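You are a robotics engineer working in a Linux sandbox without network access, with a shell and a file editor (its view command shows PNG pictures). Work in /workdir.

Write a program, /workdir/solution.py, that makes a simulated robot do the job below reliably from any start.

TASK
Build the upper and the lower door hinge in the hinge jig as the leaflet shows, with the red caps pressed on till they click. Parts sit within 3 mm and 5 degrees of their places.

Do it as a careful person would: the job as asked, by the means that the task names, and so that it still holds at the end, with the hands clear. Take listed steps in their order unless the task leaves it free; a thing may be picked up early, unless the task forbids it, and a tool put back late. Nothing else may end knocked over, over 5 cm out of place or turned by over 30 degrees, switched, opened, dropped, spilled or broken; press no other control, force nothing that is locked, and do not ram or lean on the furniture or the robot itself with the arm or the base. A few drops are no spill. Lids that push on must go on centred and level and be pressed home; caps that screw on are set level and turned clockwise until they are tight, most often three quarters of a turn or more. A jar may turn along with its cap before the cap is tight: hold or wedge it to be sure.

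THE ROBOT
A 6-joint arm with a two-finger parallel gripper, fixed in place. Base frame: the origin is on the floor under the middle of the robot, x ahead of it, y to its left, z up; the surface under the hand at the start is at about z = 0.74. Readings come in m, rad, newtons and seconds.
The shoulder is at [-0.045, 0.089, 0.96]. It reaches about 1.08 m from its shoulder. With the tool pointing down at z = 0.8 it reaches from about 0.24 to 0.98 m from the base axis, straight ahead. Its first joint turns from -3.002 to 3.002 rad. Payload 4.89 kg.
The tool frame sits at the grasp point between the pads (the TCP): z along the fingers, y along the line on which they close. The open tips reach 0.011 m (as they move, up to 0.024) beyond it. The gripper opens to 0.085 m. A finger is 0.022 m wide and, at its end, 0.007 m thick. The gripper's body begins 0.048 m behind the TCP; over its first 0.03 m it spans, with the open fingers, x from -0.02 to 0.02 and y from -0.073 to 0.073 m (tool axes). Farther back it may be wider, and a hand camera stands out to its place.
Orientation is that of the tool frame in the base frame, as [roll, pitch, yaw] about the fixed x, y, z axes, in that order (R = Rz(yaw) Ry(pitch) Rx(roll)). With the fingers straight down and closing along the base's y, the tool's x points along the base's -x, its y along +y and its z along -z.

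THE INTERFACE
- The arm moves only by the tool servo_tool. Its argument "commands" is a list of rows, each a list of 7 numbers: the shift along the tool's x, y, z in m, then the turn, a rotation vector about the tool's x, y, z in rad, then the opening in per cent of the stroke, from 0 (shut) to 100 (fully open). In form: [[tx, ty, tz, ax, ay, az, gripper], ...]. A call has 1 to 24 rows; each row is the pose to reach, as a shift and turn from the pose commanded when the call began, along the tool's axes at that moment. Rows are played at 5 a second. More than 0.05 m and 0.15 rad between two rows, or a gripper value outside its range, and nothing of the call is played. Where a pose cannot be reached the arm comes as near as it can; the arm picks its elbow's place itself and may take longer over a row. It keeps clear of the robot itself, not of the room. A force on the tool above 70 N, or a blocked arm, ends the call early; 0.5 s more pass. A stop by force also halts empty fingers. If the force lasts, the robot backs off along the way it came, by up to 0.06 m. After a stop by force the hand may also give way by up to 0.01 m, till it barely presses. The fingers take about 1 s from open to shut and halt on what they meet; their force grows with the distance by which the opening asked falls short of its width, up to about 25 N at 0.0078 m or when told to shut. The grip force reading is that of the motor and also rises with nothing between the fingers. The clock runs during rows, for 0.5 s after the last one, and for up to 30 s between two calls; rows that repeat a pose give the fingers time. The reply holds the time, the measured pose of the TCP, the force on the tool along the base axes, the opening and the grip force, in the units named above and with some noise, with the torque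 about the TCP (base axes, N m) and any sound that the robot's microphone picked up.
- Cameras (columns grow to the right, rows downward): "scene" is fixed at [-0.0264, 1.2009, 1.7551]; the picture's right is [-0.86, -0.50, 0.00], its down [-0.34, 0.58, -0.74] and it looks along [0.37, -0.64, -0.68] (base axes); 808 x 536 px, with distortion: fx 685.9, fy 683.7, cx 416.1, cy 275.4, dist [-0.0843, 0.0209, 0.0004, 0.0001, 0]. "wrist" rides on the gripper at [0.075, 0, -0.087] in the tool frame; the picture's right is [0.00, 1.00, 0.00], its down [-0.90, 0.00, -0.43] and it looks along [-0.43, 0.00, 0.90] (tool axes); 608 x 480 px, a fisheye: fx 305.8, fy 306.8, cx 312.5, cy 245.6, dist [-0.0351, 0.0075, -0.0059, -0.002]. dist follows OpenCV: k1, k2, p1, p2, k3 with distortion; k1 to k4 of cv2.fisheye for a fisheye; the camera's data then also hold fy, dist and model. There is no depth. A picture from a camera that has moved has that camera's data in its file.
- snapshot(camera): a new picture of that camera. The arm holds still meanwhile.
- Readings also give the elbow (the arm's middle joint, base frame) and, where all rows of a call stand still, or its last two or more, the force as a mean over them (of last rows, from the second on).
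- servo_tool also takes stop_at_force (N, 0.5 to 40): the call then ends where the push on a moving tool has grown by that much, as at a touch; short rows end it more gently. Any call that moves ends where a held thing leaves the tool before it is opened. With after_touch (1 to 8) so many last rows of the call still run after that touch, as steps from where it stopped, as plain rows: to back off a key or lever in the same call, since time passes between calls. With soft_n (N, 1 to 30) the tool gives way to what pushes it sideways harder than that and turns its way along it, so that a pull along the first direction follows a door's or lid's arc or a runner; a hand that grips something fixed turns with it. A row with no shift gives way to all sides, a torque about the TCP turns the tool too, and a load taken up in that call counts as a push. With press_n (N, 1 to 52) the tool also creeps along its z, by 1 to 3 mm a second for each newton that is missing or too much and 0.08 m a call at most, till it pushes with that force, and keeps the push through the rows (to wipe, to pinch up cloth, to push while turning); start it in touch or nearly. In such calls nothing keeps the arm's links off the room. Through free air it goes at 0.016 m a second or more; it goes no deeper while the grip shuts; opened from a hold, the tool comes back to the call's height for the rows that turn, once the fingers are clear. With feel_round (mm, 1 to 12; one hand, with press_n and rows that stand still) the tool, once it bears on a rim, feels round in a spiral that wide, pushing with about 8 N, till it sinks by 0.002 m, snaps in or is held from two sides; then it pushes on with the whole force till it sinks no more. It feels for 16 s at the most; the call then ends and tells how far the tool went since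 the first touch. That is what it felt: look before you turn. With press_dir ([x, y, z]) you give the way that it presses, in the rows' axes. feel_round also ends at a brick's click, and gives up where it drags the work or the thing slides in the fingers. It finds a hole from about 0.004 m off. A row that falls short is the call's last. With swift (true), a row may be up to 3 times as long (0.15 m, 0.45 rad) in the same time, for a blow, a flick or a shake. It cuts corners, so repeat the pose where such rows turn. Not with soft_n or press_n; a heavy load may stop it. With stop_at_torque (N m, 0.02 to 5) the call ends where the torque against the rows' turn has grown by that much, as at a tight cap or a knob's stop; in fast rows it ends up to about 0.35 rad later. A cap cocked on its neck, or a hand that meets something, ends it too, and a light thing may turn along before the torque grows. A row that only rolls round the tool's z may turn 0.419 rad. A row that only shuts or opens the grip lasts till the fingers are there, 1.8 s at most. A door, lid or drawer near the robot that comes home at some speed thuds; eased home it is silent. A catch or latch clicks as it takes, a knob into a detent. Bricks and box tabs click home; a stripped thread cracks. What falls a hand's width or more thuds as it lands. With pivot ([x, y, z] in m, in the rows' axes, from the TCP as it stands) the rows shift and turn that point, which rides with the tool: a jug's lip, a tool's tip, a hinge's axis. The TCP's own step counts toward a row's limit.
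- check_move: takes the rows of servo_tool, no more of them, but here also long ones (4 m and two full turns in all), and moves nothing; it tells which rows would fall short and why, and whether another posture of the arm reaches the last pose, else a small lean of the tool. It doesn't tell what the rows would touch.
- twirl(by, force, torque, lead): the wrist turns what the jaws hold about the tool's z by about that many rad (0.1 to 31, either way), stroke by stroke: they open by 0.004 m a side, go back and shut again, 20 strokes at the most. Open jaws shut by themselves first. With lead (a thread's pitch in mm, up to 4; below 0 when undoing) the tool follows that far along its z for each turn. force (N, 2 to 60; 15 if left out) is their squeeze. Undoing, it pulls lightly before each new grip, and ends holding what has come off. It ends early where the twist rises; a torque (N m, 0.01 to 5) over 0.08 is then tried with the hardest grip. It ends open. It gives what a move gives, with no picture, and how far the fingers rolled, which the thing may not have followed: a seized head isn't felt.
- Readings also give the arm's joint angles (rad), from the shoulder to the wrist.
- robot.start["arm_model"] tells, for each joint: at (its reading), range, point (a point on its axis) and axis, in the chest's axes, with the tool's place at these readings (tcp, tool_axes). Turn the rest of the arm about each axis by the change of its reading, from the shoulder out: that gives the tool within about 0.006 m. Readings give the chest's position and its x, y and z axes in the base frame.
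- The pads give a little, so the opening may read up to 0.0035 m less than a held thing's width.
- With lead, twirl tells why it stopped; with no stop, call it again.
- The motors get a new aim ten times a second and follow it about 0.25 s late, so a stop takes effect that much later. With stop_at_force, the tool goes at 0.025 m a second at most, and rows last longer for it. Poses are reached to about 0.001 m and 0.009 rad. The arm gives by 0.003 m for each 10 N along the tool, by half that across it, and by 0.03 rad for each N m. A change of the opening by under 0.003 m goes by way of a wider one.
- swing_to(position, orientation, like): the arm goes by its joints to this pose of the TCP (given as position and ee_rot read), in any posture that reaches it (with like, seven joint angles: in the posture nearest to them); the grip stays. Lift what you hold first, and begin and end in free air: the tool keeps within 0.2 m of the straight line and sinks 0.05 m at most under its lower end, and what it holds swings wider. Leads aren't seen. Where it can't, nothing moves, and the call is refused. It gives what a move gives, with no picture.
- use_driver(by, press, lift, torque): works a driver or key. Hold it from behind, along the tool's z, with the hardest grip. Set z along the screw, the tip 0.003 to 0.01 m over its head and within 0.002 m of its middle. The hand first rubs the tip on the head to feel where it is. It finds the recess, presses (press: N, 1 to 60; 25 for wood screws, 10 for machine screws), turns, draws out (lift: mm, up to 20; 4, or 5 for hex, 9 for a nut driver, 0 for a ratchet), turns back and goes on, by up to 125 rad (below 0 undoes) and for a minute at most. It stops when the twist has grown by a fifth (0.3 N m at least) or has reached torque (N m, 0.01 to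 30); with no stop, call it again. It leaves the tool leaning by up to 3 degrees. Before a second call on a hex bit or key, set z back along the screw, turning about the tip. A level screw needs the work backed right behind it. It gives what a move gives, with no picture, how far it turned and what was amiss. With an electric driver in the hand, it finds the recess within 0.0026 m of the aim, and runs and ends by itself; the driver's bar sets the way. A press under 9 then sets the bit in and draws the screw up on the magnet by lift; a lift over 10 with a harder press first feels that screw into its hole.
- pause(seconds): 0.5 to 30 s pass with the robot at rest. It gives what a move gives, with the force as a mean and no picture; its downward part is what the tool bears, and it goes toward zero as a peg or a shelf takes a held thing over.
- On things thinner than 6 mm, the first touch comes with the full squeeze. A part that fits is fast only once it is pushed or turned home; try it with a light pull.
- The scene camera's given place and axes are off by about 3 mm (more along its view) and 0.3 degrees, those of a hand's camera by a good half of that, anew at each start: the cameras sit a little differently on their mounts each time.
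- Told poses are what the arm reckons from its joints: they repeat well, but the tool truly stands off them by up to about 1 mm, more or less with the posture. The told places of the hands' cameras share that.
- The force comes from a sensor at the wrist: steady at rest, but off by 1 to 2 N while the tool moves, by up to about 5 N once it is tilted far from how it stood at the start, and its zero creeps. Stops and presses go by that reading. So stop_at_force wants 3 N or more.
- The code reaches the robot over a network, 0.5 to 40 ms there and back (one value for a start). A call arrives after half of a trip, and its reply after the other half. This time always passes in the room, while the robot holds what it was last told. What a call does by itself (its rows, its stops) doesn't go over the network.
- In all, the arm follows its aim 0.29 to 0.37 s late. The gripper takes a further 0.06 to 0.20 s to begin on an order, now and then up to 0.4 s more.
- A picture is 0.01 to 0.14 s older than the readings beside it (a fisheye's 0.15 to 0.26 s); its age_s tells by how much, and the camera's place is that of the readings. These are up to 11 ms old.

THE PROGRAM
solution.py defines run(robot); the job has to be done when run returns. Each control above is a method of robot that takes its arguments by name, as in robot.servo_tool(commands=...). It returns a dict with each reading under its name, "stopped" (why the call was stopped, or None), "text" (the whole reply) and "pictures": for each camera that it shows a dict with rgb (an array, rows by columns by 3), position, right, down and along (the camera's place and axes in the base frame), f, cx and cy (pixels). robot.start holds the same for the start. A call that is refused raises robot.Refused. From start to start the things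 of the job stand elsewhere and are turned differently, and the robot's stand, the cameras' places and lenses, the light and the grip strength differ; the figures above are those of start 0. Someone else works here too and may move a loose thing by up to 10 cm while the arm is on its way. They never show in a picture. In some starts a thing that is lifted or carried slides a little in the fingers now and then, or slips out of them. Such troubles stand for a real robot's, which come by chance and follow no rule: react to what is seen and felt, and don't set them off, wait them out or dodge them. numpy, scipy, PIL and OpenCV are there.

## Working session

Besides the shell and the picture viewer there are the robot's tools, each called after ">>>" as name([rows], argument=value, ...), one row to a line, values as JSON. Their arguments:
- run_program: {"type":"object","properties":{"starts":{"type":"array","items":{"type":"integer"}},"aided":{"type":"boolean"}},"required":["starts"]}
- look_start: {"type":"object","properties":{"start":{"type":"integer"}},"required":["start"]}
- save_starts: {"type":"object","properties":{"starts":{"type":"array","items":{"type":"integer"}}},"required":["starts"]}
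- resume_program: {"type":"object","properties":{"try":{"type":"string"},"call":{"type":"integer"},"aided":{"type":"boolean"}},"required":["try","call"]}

Start 0 reads:
t: 0.0
position: [0.2322, 0.4086, 1.0485]
ee_rot: [3.14, 0.0, 3.142]
force: [0.0, 0.0, 0.0]
torque: [0.0, 0.0, 0.0]
finger_gap: 0.0853
grip_force: 0.0
joint angles: [0.864, -0.14, 0.0, 1.943, 1.805, 1.571, 0.866]
elbow: [0.0161, -0.0401, 1.3811]
chest position: [-0.0001, -0.0001, 0.96]
chest axes: [[1.0, 0.0, 0.0], [0.0, 1.0, 0.0], [0.0, 0.0, 1.0]]
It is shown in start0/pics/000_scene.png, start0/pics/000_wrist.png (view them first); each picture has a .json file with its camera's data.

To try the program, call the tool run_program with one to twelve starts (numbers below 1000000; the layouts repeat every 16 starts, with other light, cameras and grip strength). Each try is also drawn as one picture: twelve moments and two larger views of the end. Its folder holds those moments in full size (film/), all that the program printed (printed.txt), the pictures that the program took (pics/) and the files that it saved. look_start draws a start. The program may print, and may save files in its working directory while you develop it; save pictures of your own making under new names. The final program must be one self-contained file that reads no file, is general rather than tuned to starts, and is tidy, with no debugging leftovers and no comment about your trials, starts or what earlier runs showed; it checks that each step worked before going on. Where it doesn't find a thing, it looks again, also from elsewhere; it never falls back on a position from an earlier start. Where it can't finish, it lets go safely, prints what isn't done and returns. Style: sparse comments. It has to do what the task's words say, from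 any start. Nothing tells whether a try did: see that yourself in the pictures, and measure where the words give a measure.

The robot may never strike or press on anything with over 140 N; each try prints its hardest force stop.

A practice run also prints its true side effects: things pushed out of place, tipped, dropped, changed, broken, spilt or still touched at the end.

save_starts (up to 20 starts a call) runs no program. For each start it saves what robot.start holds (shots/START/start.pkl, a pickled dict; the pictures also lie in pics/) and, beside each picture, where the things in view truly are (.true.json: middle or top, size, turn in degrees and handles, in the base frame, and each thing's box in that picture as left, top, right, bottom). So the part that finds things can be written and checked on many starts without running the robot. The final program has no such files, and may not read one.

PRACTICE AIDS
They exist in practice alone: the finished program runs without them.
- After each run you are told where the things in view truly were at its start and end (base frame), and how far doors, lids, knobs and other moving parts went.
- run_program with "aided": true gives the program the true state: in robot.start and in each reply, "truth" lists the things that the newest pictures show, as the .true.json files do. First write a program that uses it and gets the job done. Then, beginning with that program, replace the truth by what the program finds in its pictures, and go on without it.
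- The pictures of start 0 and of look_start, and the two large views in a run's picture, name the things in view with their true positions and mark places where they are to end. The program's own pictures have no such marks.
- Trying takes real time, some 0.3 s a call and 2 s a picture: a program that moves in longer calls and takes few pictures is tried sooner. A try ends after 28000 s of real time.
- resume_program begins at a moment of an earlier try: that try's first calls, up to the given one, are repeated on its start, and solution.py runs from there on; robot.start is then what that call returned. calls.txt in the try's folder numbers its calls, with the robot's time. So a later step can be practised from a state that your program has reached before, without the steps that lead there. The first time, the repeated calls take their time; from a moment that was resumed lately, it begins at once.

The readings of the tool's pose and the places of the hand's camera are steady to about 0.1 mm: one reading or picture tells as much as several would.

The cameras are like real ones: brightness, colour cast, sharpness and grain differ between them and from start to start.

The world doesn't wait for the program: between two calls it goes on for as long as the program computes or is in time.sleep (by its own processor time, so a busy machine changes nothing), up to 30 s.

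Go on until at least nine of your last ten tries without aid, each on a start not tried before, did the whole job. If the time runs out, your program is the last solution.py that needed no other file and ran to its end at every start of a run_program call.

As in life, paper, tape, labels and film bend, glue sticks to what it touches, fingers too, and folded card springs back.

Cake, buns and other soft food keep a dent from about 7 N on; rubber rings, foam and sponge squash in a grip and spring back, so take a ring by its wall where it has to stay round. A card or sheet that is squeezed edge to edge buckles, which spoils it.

```bash
cd /workdir; ls -laR . | head -50; cat start0/pics/*.json; nproc; free -g; python3 -c "import cv2, scipy, numpy; print(cv2.__version__, scipy.__version__, numpy.__version__)"
```

```text
.:
total 16
drwxr-xr-x  4 agent agent 4096 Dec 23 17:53 .
drwxr-xr-x 22 root  root  4096 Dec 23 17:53 ..
drwxr-xr-x  2 agent agent 4096 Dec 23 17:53 pics
drwxr-xr-x  3 agent agent 4096 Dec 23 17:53 start0

./pics:
total 8
drwxr-xr-x 2 agent agent 4096 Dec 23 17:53 .
drwxr-xr-x 4 agent agent 4096 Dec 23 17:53 ..

./start0:
total 12
drwxr-xr-x 3 agent agent 4096 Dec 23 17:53 .
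drwxr-xr-x 4 agent agent 4096 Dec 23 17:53 ..
drwxr-xr-x 2 agent agent 4096 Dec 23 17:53 pics

./start0/pics:
total 1048
drwxr-xr-x 2 agent agent   4096 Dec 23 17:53 .
drwxr-xr-x 3 agent agent   4096 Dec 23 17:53 ..
-rw-r--r-- 1 agent agent    277 Jan  1  1970 000_scene.json
-rw-r--r-- 1 agent agent 629092 Jan  1  1970 000_scene.png
-rw-r--r-- 1 agent agent    271 Jan  1  1970 000_wrist.json
-rw-r--r-- 1 agent agent 424275 Jan  1  1970 000_wrist.png
{"position": [-0.0264, 1.2009, 1.7551], "right": [-0.8632, -0.5048, 0.0], "down": [-0.341, 0.5831, -0.7374], "along": [0.3722, -0.6365, -0.6755], "f": 685.9, "cx": 416.1, "cy": 275.4, "fy": 683.7, "dist": [-0.0843, 0.0209, 0.0004, 0.0001, 0], "model": "radial", "age_s": 0.075}{"position": [0.1569, 0.4095, 1.1365], "right": [-0.0011, 1.0, 0.0007], "down": [0.9023, 0.0007, 0.4312], "along": [0.4312, 0.0011, -0.9023], "f": 305.8, "cx": 312.5, "cy": 245.6, "fy": 306.8, "dist": [-0.0351, 0.0075, -0.0059, -0.002], "model": "fisheye", "age_s": 0.16}2
               total        used        free      shared  buff/cache   available
Mem:               3           0           3           0           0           3
Swap:              0           0           0
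4.12.0 1.16.1 2.3.5
```

View /workdir/start0/pics/000_scene.png

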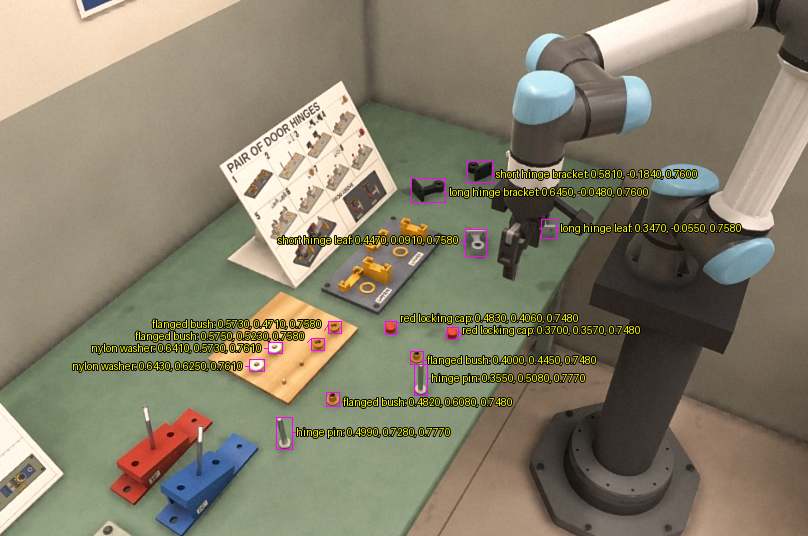

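View /workdir/start0/pics/000_wrist.png

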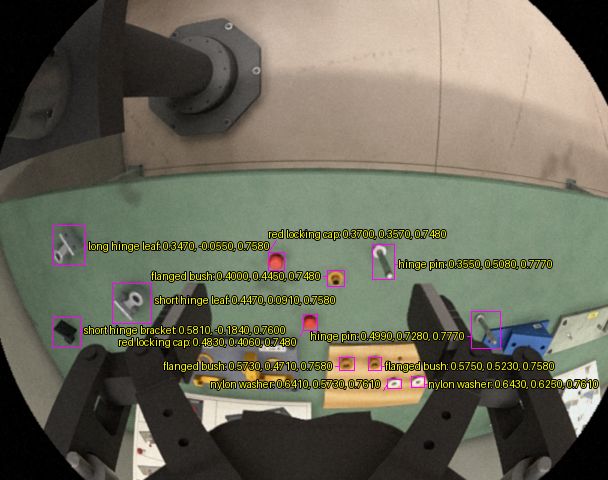

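>>> save_starts(starts=[0,1,2,3,4,5,6,7,8,9,10,11,12,13,14,15])

```text
shots/0: start.pkl, pics/000_scene.true.json, pics/000_wrist.true.json
shots/1: start.pkl, pics/000_scene.true.json, pics/000_wrist.true.json
shots/2: start.pkl, pics/000_scene.true.json, pics/000_wrist.true.json
shots/3: start.pkl, pics/000_scene.true.json, pics/000_wrist.true.json
shots/4: start.pkl, pics/000_scene.true.json, pics/000_wrist.true.json
shots/5: start.pkl, pics/000_scene.true.json, pics/000_wrist.true.json
shots/6: start.pkl, pics/000_scene.true.json, pics/000_wrist.true.json
shots/7: start.pkl, pics/000_scene.true.json, pics/000_wrist.true.json
shots/8: start.pkl, pics/000_scene.true.json, pics/000_wrist.true.json
shots/9: start.pkl, pics/000_scene.true.json, pics/000_wrist.true.json
shots/10: start.pkl, pics/000_scene.true.json, pics/000_wrist.true.json
shots/11: start.pkl, pics/000_scene.true.json, pics/000_wrist.true.json
shots/12: start.pkl, pics/000_scene.true.json, pics/000_wrist.true.json
shots/13: start.pkl, pics/000_scene.true.json, pics/000_wrist.true.json
shots/14: start.pkl, pics/000_scene.true.json, pics/000_wrist.true.json
shots/15: start.pkl, pics/000_scene.true.json, pics/000_wrist.true.json
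```

```bash
cd /workdir; ls -R shots/0; cat shots/0/pics/000_scene.true.json; echo; cat shots/0/pics/000_wrist.true.json; python3 -c "
import pickle
d=pickle.load(open('shots/0/start.pkl','rb'))
for k,v in d.items():
    if k=='pictures':
        for c,p in v.items(): print(c,{a:(b.shape if hasattr(b,'shape') and a=='rgb' else b) for a,b in p.items()})
    else: print(k,v)
"
```

```text
shots/0:
pics
start.pkl

shots/0/pics:
000_scene.json
000_scene.png
000_scene.true.json
000_wrist.json
000_wrist.png
000_wrist.true.json
{"time_s": 0.0, "things": [{"name": "hinge pin", "centre": [0.499, 0.728, 0.777], "size": [0.022, 0.021, 0.074], "yaw": -43.0, "tilt": 0, "foot_top_z": [0.74, 0.814], "box": [276, 417, 292, 449]}, {"name": "short hinge bracket", "centre": [0.581, -0.184, 0.76], "size": [0.056, 0.058, 0.04], "yaw": 66.0, "tilt": 0, "foot_top_z": [0.74, 0.78], "box": [467, 161, 492, 182]}, {"name": "short hinge leaf", "centre": [0.447, 0.091, 0.758], "size": [0.048, 0.058, 0.036], "yaw": -147.0, "tilt": 0, "foot_top_z": [0.74, 0.776], "box": [465, 229, 486, 256]}, {"name": "flanged bush", "centre": [0.4, 0.445, 0.748], "size": [0.024, 0.023, 0.016], "yaw": 130.0, "tilt": 0, "foot_top_z": [0.74, 0.756], "box": [410, 351, 423, 364]}, {"name": "flanged bush", "centre": [0.575, 0.523, 0.758], "size": [0.024, 0.023, 0.016], "yaw": -92.0, "tilt": 180, "foot_top_z": [0.75, 0.766], "box": [311, 338, 324, 350]}, {"name": "nylon washer", "centre": [0.643, 0.625, 0.761], "size": [0.026, 0.025, 0.004], "yaw": -92.0, "tilt": 0, "foot_top_z": [0.759, 0.763], "box": [249, 359, 264, 371]}, {"name": "hinge pin", "centre": [0.355, 0.508, 0.777], "size": [0.022, 0.021, 0.074], "yaw": -76.0, "tilt": 0, "foot_top_z": [0.74, 0.814], "box": [414, 364, 427, 395]}, {"name": "long hinge bracket",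 "centre": [0.645, -0.048, 0.76], "size": [0.056, 0.078, 0.04], "yaw": -31.0, "tilt": 0, "foot_top_z": [0.74, 0.78], "box": [411, 178, 445, 202]}, {"name": "long hinge leaf", "centre": [0.347, -0.055, 0.758], "size": [0.048, 0.078, 0.036], "yaw": 30.0, "tilt": 0, "foot_top_z": [0.74, 0.776], "box": [541, 219, 556, 238]}, {"name": "flanged bush", "centre": [0.482, 0.608, 0.748], "size": [0.024, 0.023, 0.016], "yaw": 30.0, "tilt": 0, "foot_top_z": [0.74, 0.756], "box": [326, 392, 339, 406]}, {"name": "flanged bush", "centre": [0.573, 0.471, 0.758], "size": [0.024, 0.023, 0.016], "yaw": -92.0, "tilt": 180, "foot_top_z": [0.75, 0.766], "box": [328, 321, 341, 333]}, {"name": "nylon washer", "centre": [0.641, 0.573, 0.761], "size": [0.026, 0.025, 0.004], "yaw": -92.0, "tilt": 0, "foot_top_z": [0.759, 0.763], "box": [268, 342, 282, 353]}, {"name": "red locking cap", "centre": [0.37, 0.357, 0.748], "size": [0.022, 0.021, 0.016], "yaw": -172.0, "tilt": 0, "foot_top_z": [0.74, 0.756], "box": [447, 327, 458, 339]}, {"name": "red locking cap", "centre": [0.483, 0.406, 0.748], "size": [0.022, 0.021, 0.016], "yaw": -97.0, "tilt": 0, "foot_top_z": [0.74, 0.756], "box": [385, 321, 396, 334]}]}
{"time_s": 0.0, "things": [{"name": "hinge pin", "centre": [0.499, 0.728, 0.777], "size": [0.022, 0.021, 0.074], "yaw": -43.0, "tilt": 0, "foot_top_z": [0.74, 0.814], "box": [471, 311, 500, 348]}, {"name": "short hinge bracket", "centre": [0.581, -0.184, 0.76], "size": [0.056, 0.058, 0.04], "yaw": 66.0, "tilt": 0, "foot_top_z": [0.74, 0.78], "box": [52, 317, 80, 347]}, {"name": "short hinge leaf", "centre": [0.447, 0.091, 0.758], "size": [0.048, 0.058, 0.036], "yaw": -147.0, "tilt": 0, "foot_top_z": [0.74, 0.776], "box": [112, 283, 151, 323]}, {"name": "flanged bush", "centre": [0.4, 0.445, 0.748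], "size": [0.024, 0.023, 0.016], "yaw": 130.0, "tilt": 0, "foot_top_z": [0.74, 0.756], "box": [327, 270, 344, 286]}, {"name": "flanged bush", "centre": [0.575, 0.523, 0.758], "size": [0.024, 0.023, 0.016], "yaw": -92.0, "tilt": 180, "foot_top_z": [0.75, 0.766], "box": [368, 357, 381, 370]}, {"name": "nylon washer", "centre": [0.643, 0.625, 0.761], "size": [0.026, 0.025, 0.004], "yaw": -92.0, "tilt": 0, "foot_top_z": [0.759, 0.763], "box": [411, 376, 424, 387]}, {"name": "hinge pin", "centre": [0.355, 0.508, 0.777], "size": [0.022, 0.021, 0.074], "yaw": -76.0, "tilt": 0, "foot_top_z": [0.74, 0.814], "box": [372, 244, 394, 279]}, {"name": "long hinge bracket", "centre": [0.645, -0.048, 0.76], "size": [0.056, 0.078, 0.04], "yaw": -31.0, "tilt": 0, "foot_top_z": [0.74, 0.78]}, {"name": "long hinge leaf", "centre": [0.347, -0.055, 0.758], "size": [0.048, 0.078, 0.036], "yaw": 30.0, "tilt": 0, "foot_top_z": [0.74, 0.776], "box": [53, 225, 84, 265]}, {"name": "flanged bush", "centre": [0.482, 0.608, 0.748], "size": [0.024, 0.023, 0.016], "yaw": 30.0, "tilt": 0, "foot_top_z": [0.74, 0.756]}, {"name": "flanged bush", "centre": [0.573, 0.471, 0.758], "size": [0.024, 0.023, 0.016], "yaw": -92.0, "tilt": 180, "foot_top_z": [0.75, 0.766], "box": [339, 357, 354, 370]}, {"name": "nylon washer", "centre": [0.641, 0.573, 0.761], "size": [0.026, 0.025, 0.004], "yaw": -92.0, "tilt": 0, "foot_top_z": [0.759, 0.763], "box": [387, 379, 401, 388]}, {"name": "red locking cap", "centre": [0.37, 0.357, 0.748], "size": [0.022, 0.021, 0.016], "yaw": -172.0, "tilt": 0, "foot_top_z": [0.74, 0.756], "box": [268, 252, 284, 270]}, {"name": "red locking cap", "centre": [0.483, 0.406, 0.748], "size": [0.022, 0.021, 0.016], "yaw": -97.0, "tilt": 0, "foot_top_z": [0.74, 0.756], "box": [303, 314, 317, 330]}]}stopped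 None
text t: 0.0
position: [0.2322, 0.4086, 1.0485]
ee_rot: [3.14, 0.0, 3.142]
force: [0.0, 0.0, 0.0]
torque: [0.0, 0.0, 0.0]
finger_gap: 0.0853
grip_force: 0.0
joint angles: [0.864, -0.14, 0.0, 1.943, 1.805, 1.571, 0.866]
elbow: [0.0161, -0.0401, 1.3811]
chest position: [-0.0001, -0.0001, 0.96]
chest axes: [[1.0, 0.0, 0.0], [0.0, 1.0, 0.0], [0.0, 0.0, 1.0]]
t 0.0
position [0.2322, 0.4086, 1.0485]
ee_rot [3.14, 0.0, 3.142]
force [0.0, 0.0, 0.0]
torque [0.0, 0.0, 0.0]
finger_gap 0.0853
grip_force 0.0
joint angles [0.864, -0.14, 0.0, 1.943, 1.805, 1.571, 0.866]
elbow [0.0161, -0.0401, 1.3811]
chest position [-0.0001, -0.0001, 0.96]
chest axes [[1.0, 0.0, 0.0], [0.0, 1.0, 0.0], [0.0, 0.0, 1.0]]
scene {'position': array([-0.0264,  1.2009,  1.7551]), 'right': array([-0.8632, -0.5048,  0.    ]), 'down': array([-0.341 ,  0.5831, -0.7374]), 'along': array([ 0.3722, -0.6365, -0.6755]), 'f': 685.9, 'cx': 416.1, 'cy': 275.4, 'fy': 683.7, 'dist': array([-0.0843,  0.0209,  0.0004,  0.0001,  0.    ]), 'model': 'radial', 'age_s': 0.075, 'rgb': (536, 808, 3)}
wrist {'position': array([0.1569, 0.4095, 1.1365]), 'right': array([-1.1e-03,  1.0e+00,  7.0e-04]), 'down': array([9.023e-01, 7.000e-04, 4.312e-01]), 'along': array([ 0.4312,  0.0011, -0.9023]), 'f': 305.8, 'cx': 312.5, 'cy': 245.6, 'fy': 306.8, 'dist': array([-0.0351,  0.0075, -0.0059, -0.002 ]), 'model': 'fisheye', 'age_s': 0.16, 'rgb': (480, 608, 3)}
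arm_model {'at': [0.86464, -0.13945, 0.0, 1.94342, 1.80502, 1.57045, 0.86481], 'range': [[-2.96706, 2.96706], [-1.65806, 1.95477], [0.0, 0.0], [0.03491, 2.86234], [-1.15192, 4.76475], [-2.96706, 2.96706], [-3.05433, 3.05433]], 'point': [[0.06, 0.0, 0.0], [-0.045, 0.0895, 0.0], [-0.045, 0.0895, 0.0], [0.0163, -0.0404, 0.4209], [0.2638, 0.2498, 0.3303], [0.1672, 0.3322, 0.3303], [0.2321, 0.4084, 0.2304]], 'axis': [[0.0, 0.0, 1.0], [-0.7609, 0.6489, 0.0], [0.0, 0.0, 0.0], [-0.7609, 0.6489, 0.0], [0.7609, -0.6489, 0.0], [-0.6489, -0.7609, -0.0011], [0.0005, 0.001, -1.0]], 'slides': [False, False, False, False, False, False, False], 'tcp': [0.2322, 0.4085, 0.0884], 'tool_axes': [[-1.0, 0.0002, -0.0005], [0.0002, 1.0, 0.001], [0.0005, 0.001, -1.0]]}
```

```bash
cd /workdir; mkdir -p tmp; python3 -c "
from PIL import Image
for g in range(4):
    im=Image.new('RGB',(1616,1072))
    for i in range(4):
        im.paste(Image.open(f'shots/{g*4+i}/pics/000_scene.png'),((i%2)*808,(i//2)*536))
    im.save(f'tmp/m{g}.png')
"
python3 - <<'E'
import json,pickle
for s in range(16):
    d=pickle.load(open(f'/workdir/shots/{s}/start.pkl','rb'))
    print(s,d['position'],d['ee_rot'],d['joint angles'],d['chest position'],d['arm_model']['point'][:2],d['scene']['position'] if 'scene' in d else d['pictures']['scene']['position'])
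    t=json.load(open(f'/workdir/shots/{s}/pics/000_scene.true.json'))
    print('    ',' | '.join(f"{x['name'].replace('hinge ','').replace('flanged ','').replace('nylon ','').replace('red locking ','')} {x['centre'][0]:.2f},{x['centre'][1]:.2f},{x['centre'][2]:.3f} t{x['tilt']}" for x in t['things']))
E
```

```text
0 [0.2322, 0.4086, 1.0485] [3.14, 0.0, 3.142] [0.864, -0.14, 0.0, 1.943, 1.805, 1.571, 0.866] [-0.0001, -0.0001, 0.96] [[0.06, 0.0, 0.0], [-0.045, 0.0895, 0.0]] [-0.0264  1.2009  1.7551]
     pin 0.50,0.73,0.777 t0 | short bracket 0.58,-0.18,0.760 t0 | short leaf 0.45,0.09,0.758 t0 | bush 0.40,0.45,0.748 t0 | bush 0.57,0.52,0.758 t180 | washer 0.64,0.62,0.761 t0 | pin 0.35,0.51,0.777 t0 | long bracket 0.65,-0.05,0.760 t0 | long leaf 0.35,-0.06,0.758 t0 | bush 0.48,0.61,0.748 t0 | bush 0.57,0.47,0.758 t180 | washer 0.64,0.57,0.761 t0 | cap 0.37,0.36,0.748 t0 | cap 0.48,0.41,0.748 t0
1 [0.2899, -0.4859, 1.0739] [3.142, 0.0, -3.141] [-1.381, 0.082, 0.0, 1.663, 1.744, 1.571, -1.381] [0.0001, 0.0001, 0.9599] [[0.06, 0.0, 0.0], [0.1955, 0.026, 0.0]] [0.4874 0.0889 1.5465]
     pin 0.61,-0.41,0.777 t0 | short bracket 0.17,-1.01,0.760 t0 | short leaf 0.14,-0.59,0.758 t0 | bush 0.35,-0.38,0.748 t0 | bush 0.43,-0.49,0.758 t180 | washer 0.55,-0.46,0.761 t0 | pin 0.50,-0.70,0.777 t0 | long bracket -0.06,-0.94,0.760 t0 | long leaf 0.06,-0.80,0.758 t0 | bush 0.41,-0.80,0.748 t0 | bush 0.40,-0.53,0.758 t180 | washer 0.52,-0.50,0.761 t0 | cap 0.69,-0.57,0.748 t0 | cap 0.50,-0.31,0.748 t0 | peg board 0.50,-0.52,0.753 t0
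2 [0.1109, 0.5598, 1.0032] [-3.14, -0.004, 3.138] [1.237, 0.183, 0.0, 1.733, 1.913, 1.569, 1.241] [-0.0, -0.0001, 0.96] [[0.06, 0.0, 0.0], [-0.0704, 0.0451, 0.0]] [0.4098 1.0137 1.6293]
     pin 0.35,0.69,0.777 t0 | short bracket 0.73,0.37,0.760 t0 | short leaf 0.46,0.05,0.758 t0 | bush 0.69,0.45,0.748 t0 | bush 0.56,0.56,0.758 t180 | washer 0.62,0.66,0.761 t0 | pin 0.76,0.49,0.777 t0 | long bracket 0.68,0.03,0.760 t0 | long leaf 0.73,0.13,0.758 t0 | bush 0.65,0.76,0.748 t0 | bush 0.56,0.51,0.758 t180 | washer 0.62,0.61,0.761 t0 | cap 0.44,0.47,0.748 t0 | cap 0.69,0.69,0.758 t0
3 [0.26, 0.5482, 1.0476] [3.141, 0.0, -3.142] [0.99, 0.202, 0.0, 1.59, 1.792, 1.571, 0.99] [0.0001, 0.0001, 0.9599] [[0.06, 0.0, 0.0], [-0.0553, 0.0758, 0.0]] [0.2524 0.6484 1.7094]
     pin 0.50,0.38,0.777 t0 | short bracket 0.62,-0.09,0.760 t0 | short leaf 0.48,0.15,0.758 t0 | bush 0.50,0.24,0.748 t0 | bush 0.62,0.43,0.758 t180 | washer 0.67,0.54,0.761 t0 | pin 0.74,0.30,0.748 t95 | long bracket 0.72,-0.18,0.760 t0 | long leaf 0.49,-0.12,0.758 t0 | bush 0.55,0.07,0.748 t0 | bush 0.62,0.38,0.758 t180 | washer 0.68,0.48,0.761 t0 | cap 0.95,0.38,0.748 t0 | cap 0.77,0.21,0.748 t0
4 [0.5405, 0.3052, 1.0002] [-3.14, 0.002, -3.136] [0.328, 0.201, 0.0, 1.719, 1.92, 1.573, 0.325] [-0.0002, 0.0001, 0.9601] [[0.06, 0.0, 0.0], [0.0154, 0.1306, 0.0]] [0.2817 0.8822 1.6336]
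     pin 0.54,0.42,0.777 t0 | short bracket 0.54,0.02,0.760 t0 | short leaf 0.77,0.30,0.758 t0 | bush 0.60,0.70,0.758 t0 | bush 0.61,0.56,0.758 t180 | washer 0.68,0.67,0.761 t0 | pin 0.67,0.75,0.777 t0 | long bracket 0.55,-0.12,0.760 t0 | long leaf 0.47,0.28,0.758 t0 | bush 0.47,0.51,0.748 t0 | bush 0.61,0.51,0.758 t180 | washer 0.68,0.62,0.761 t0 | cap 0.75,0.62,0.758 t0 | cap 0.52,0.58,0.748 t0 | peg board 0.68,0.59,0.753 t0 | leaflet 0.95,0.24,0.873 t0
5 [0.56, -0.0292, 1.1012] [3.141, 0.0, -3.141] [-0.33, -0.017, 0.0, 1.695, 1.679, 1.571, -0.328] [0.0, 0.0, 0.9599] [[0.06, 0.0, 0.0], [0.1046, 0.1306, 0.0]] [0.0315 0.7075 1.7305]
     pin 0.69,0.59,0.787 t0 | short bracket 0.72,0.13,0.760 t0 | short leaf 0.51,0.02,0.758 t0 | bush 0.67,0.48,0.758 t0 | bush 0.54,0.54,0.758 t180 | washer 0.59,0.65,0.761 t0 | pin 0.79,0.46,0.777 t0 | long bracket 0.65,-0.02,0.760 t0 | long leaf 0.52,-0.12,0.758 t0 | bush 0.37,0.60,0.748 t0 | bush 0.55,0.48,0.758 t180 | washer 0.60,0.60,0.761 t0 | cap 0.81,0.66,0.748 t0 | cap 0.71,0.36,0.748 t0
6 [0.2281, 0.5415, 1.0528] [-3.141, 0.0, 3.141] [1.031, 0.161, 0.0, 1.628, 1.789, 1.571, 1.031] [0.0, -0.0002, 0.9601] [[0.06, 0.0, 0.0], [-0.0584, 0.0709, 0.0]] [0.2594 0.9079 1.453 ]
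     pin 0.48,0.51,0.787 t0 | short bracket 0.78,-0.17,0.760 t0 | short leaf 0.47,0.02,0.758 t0 | bush 0.63,0.59,0.748 t0 | bush 0.49,0.39,0.758 t180 | washer 0.56,0.49,0.761 t0 | pin 0.61,0.46,0.787 t0 | long bracket 0.61,-0.07,0.760 t0 | long leaf 0.53,-0.25,0.758 t0 | bush 0.63,0.51,0.758 t0 | bush 0.49,0.34,0.758 t180 | washer 0.56,0.44,0.761 t0 | cap 0.72,0.09,0.748 t0 | cap 0.82,0.49,0.748 t0
7 [0.1498, 0.4091, 1.0068] [-3.141, -0.002, -3.141] [1.028, -0.173, 0.0, 2.08, 1.908, 1.571, 1.028] [0.0002, 0.0, 0.96] [[0.06, 0.0, 0.0], [-0.0582, 0.0712, 0.0]] [0.4535 1.0375 1.4203]
     pin 0.71,0.50,0.787 t0 | short bracket 0.37,-0.11,0.760 t0 | short leaf 0.36,0.07,0.758 t0 | bush 0.43,0.31,0.748 t0 | bush 0.56,0.41,0.758 t180 | washer 0.62,0.51,0.761 t0 | pin 0.74,0.09,0.777 t0 | long bracket 0.57,-0.18,0.760 t0 | long leaf 0.53,-0.28,0.758 t0 | bush 0.75,0.31,0.748 t0 | bush 0.56,0.36,0.758 t180 | washer 0.62,0.46,0.761 t0 | cap 0.80,0.56,0.748 t0 | cap 0.45,0.39,0.748 t0
8 [0.4706, 0.2677, 1.0257] [-3.141, 0.0, 3.141] [0.302, -0.005, 0.0, 1.881, 1.874, 1.571, 0.302] [0.0001, 0.0, 0.96] [[0.06, 0.0, 0.0], [0.0191, 0.1318, 0.0]] [0.1654 0.7428 1.9415]
     pin 0.87,0.14,0.777 t0 | short bracket 0.87,-0.11,0.760 t0 | short leaf 0.83,-0.23,0.758 t0 | bush 0.76,0.48,0.748 t0 | bush 0.70,0.31,0.758 t180 | washer 0.77,0.41,0.761 t0 | pin 0.87,0.24,0.787 t0 | long bracket 0.81,-0.40,0.760 t0 | long leaf 0.58,-0.39,0.758 t0 | bush 0.56,0.23,0.748 t0 | bush 0.70,0.26,0.758 t180 | washer 0.77,0.36,0.761 t0 | cap 0.63,0.23,0.748 t0 | cap 0.61,0.13,0.748 t0 | peg board 0.77,0.34,0.753 t0
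9 [0.5511, 0.1278, 1.0345] [3.141, -0.001, 3.138] [-0.012, 0.031, 0.0, 1.819, 1.848, 1.571, -0.009] [-0.0002, 0.0, 0.96] [[0.06, 0.0, 0.0], [0.0617, 0.138, 0.0]] [0.2987 0.8043 1.6095]
     pin 0.76,0.01,0.777 t0 | short bracket 0.71,-0.24,0.760 t0 | short leaf 0.64,-0.15,0.758 t0 | bush 0.76,0.54,0.748 t0 | bush 0.62,0.34,0.758 t180 | washer 0.68,0.45,0.761 t0 | pin 0.38,0.35,0.777 t0 | long bracket 0.88,-0.19,0.760 t0 | long leaf 0.46,-0.30,0.758 t0 | bush 0.53,0.12,0.748 t0 | bush 0.62,0.29,0.758 t180 | washer 0.68,0.40,0.761 t0 | cap 0.76,0.10,0.748 t0 | cap 0.39,0.16,0.748 t0 | peg board 0.68,0.37,0.753 t0 | leaflet 0.94,0.11,0.873 t0
10 [0.1588, 0.4306, 1.0443] [3.14, -0.002, 3.142] [1.037, -0.141, 0.0, 1.955, 1.815, 1.569, 1.035] [0.0001, 0.0, 0.96] [[0.06, 0.0, 0.0], [-0.0587, 0.0703, 0.0]] [ 0.1494 -0.3162  1.6232]
     pin 0.76,0.17,0.777 t0 | short bracket 0.42,0.17,0.760 t0 | short leaf 0.54,-0.04,0.758 t0 | bush 0.80,0.49,0.748 t0 | bush 0.55,0.44,0.758 t180 | washer 0.62,0.54,0.761 t0 | pin 0.75,0.22,0.777 t0 | long bracket 0.84,-0.12,0.760 t0 | long leaf 0.44,0.00,0.758 t0 | bush 0.47,0.60,0.748 t0 | bush 0.54,0.39,0.758 t180 | washer 0.62,0.49,0.761 t0 | cap 0.45,0.27,0.748 t0 | cap 0.58,0.63,0.748 t0
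11 [0.5249, 0.1343, 1.0614] [-3.141, -0.004, -3.141] [0.0, -0.042, 0.0, 1.82, 1.777, 1.571, 0.0] [0.0, 0.0001, 0.9601] [[0.06, 0.0, 0.0], [0.06, 0.138, 0.0]] [0.2265 0.9085 1.4136]
     pin 0.72,0.25,0.777 t0 | short bracket 0.74,-0.11,0.760 t0 | short leaf 0.44,0.20,0.758 t0 | bush 0.46,0.54,0.748 t0 | bush 0.56,0.46,0.758 t180 | washer 0.62,0.56,0.761 t0 | pin 0.75,0.17,0.777 t0 | long bracket 0.64,-0.17,0.760 t0 | long leaf 0.71,0.04,0.758 t0 | bush 0.58,0.59,0.758 t0 | bush 0.56,0.41,0.758 t180 | washer 0.62,0.51,0.761 t0 | cap 0.76,0.43,0.748 t0 | cap 0.47,0.31,0.748 t0
12 [0.28, 0.5026, 1.0733] [-3.141, 0.0, -3.141] [0.911, 0.108, 0.0, 1.635, 1.744, 1.571, 0.911] [-0.0001, -0.0001, 0.9598] [[0.06, 0.0, 0.0], [-0.0491, 0.0845, 0.0]] [0.3826 0.8552 1.6427]
     pin 0.41,0.55,0.777 t0 | short bracket 0.64,-0.11,0.760 t0 | short leaf 0.71,-0.02,0.758 t0 | bush 0.85,0.38,0.748 t0 | bush 0.58,0.46,0.758 t180 | washer 0.65,0.56,0.761 t0 | pin 0.69,0.48,0.787 t0 | long bracket 0.42,0.01,0.760 t0 | long leaf 0.61,-0.24,0.758 t0 | bush 0.44,0.24,0.748 t0 | bush 0.58,0.41,0.758 t180 | washer 0.64,0.51,0.761 t0 | cap 0.44,0.46,0.748 t0 | cap 0.74,0.33,0.748 t0
13 [0.5993, -0.1253, 1.0616] [-3.141, 0.0, 3.142] [-0.473, 0.126, 0.0, 1.646, 1.772, 1.571, -0.473] [0.0002, 0.0001, 0.96] [[0.06, 0.0, 0.0], [0.1229, 0.1228, 0.0]] [0.0132 0.6684 1.433 ]
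     pin 0.81,0.37,0.777 t0 | short bracket 0.54,-0.19,0.760 t0 | short leaf 0.62,-0.33,0.758 t0 | bush 0.46,0.11,0.748 t0 | bush 0.55,0.35,0.758 t180 | washer 0.62,0.45,0.761 t0 | pin 0.71,0.07,0.777 t0 | long bracket 0.77,-0.18,0.760 t0 | long leaf 0.39,0.01,0.758 t0 | bush 0.42,0.36,0.748 t0 | bush 0.55,0.30,0.758 t180 | washer 0.62,0.40,0.761 t0 | cap 0.61,0.30,0.758 t0 | cap 0.72,0.18,0.748 t0 | leaflet 0.88,0.12,0.873 t0
14 [0.366, 0.4292, 1.0137] [3.14, 0.0, -3.14] [0.695, 0.091, 0.0, 1.812, 1.904, 1.571, 0.693] [0.0, -0.0, 0.96] [[0.06, 0.0, 0.0], [-0.0283, 0.1061, 0.0]] [0.2345 0.9231 1.5018]
     pin 0.38,0.20,0.777 t0 | short bracket 0.70,0.24,0.760 t0 | short leaf 0.61,-0.09,0.758 t0 | bush 0.39,0.30,0.748 t0 | bush 0.56,0.46,0.758 t180 | washer 0.62,0.56,0.761 t0 | pin 0.46,0.30,0.777 t0 | long bracket 0.47,0.14,0.760 t0 | long leaf 0.83,-0.12,0.758 t0 | bush 0.38,0.42,0.748 t0 | bush 0.56,0.41,0.758 t180 | washer 0.62,0.51,0.761 t0 | cap 0.74,0.32,0.748 t0 | cap 0.42,0.36,0.748 t0 | peg board 0.62,0.48,0.753 t0
15 [0.3811, -0.3453, 1.005] [-3.138, 0.002, -3.138] [-1.11, -0.037, 0.0, 1.967, 1.934, 1.571, -1.114] [0.0001, -0.0, 0.96] [[0.06, 0.0, 0.0], [0.1836, 0.0613, 0.0]] [0.5919 0.5309 1.5115]
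     pin 0.85,0.04,0.787 t0 | short bracket 0.53,-0.50,0.760 t0 | short leaf 0.59,-0.67,0.758 t0 | bush 0.58,-0.10,0.748 t0 | bush 0.79,-0.07,0.758 t180 | washer 0.91,-0.04,0.761 t0 | pin 0.87,-0.15,0.787 t0 | long bracket 0.26,-0.32,0.760 t0 | long leaf 0.40,-0.35,0.758 t0 | bush 0.82,0.01,0.758 t0 | bush 0.75,-0.10,0.758 t180 | washer 0.87,-0.08,0.761 t0 | cap 0.83,-0.26,0.748 t0 | cap 1.01,-0.18,0.748 t0
```

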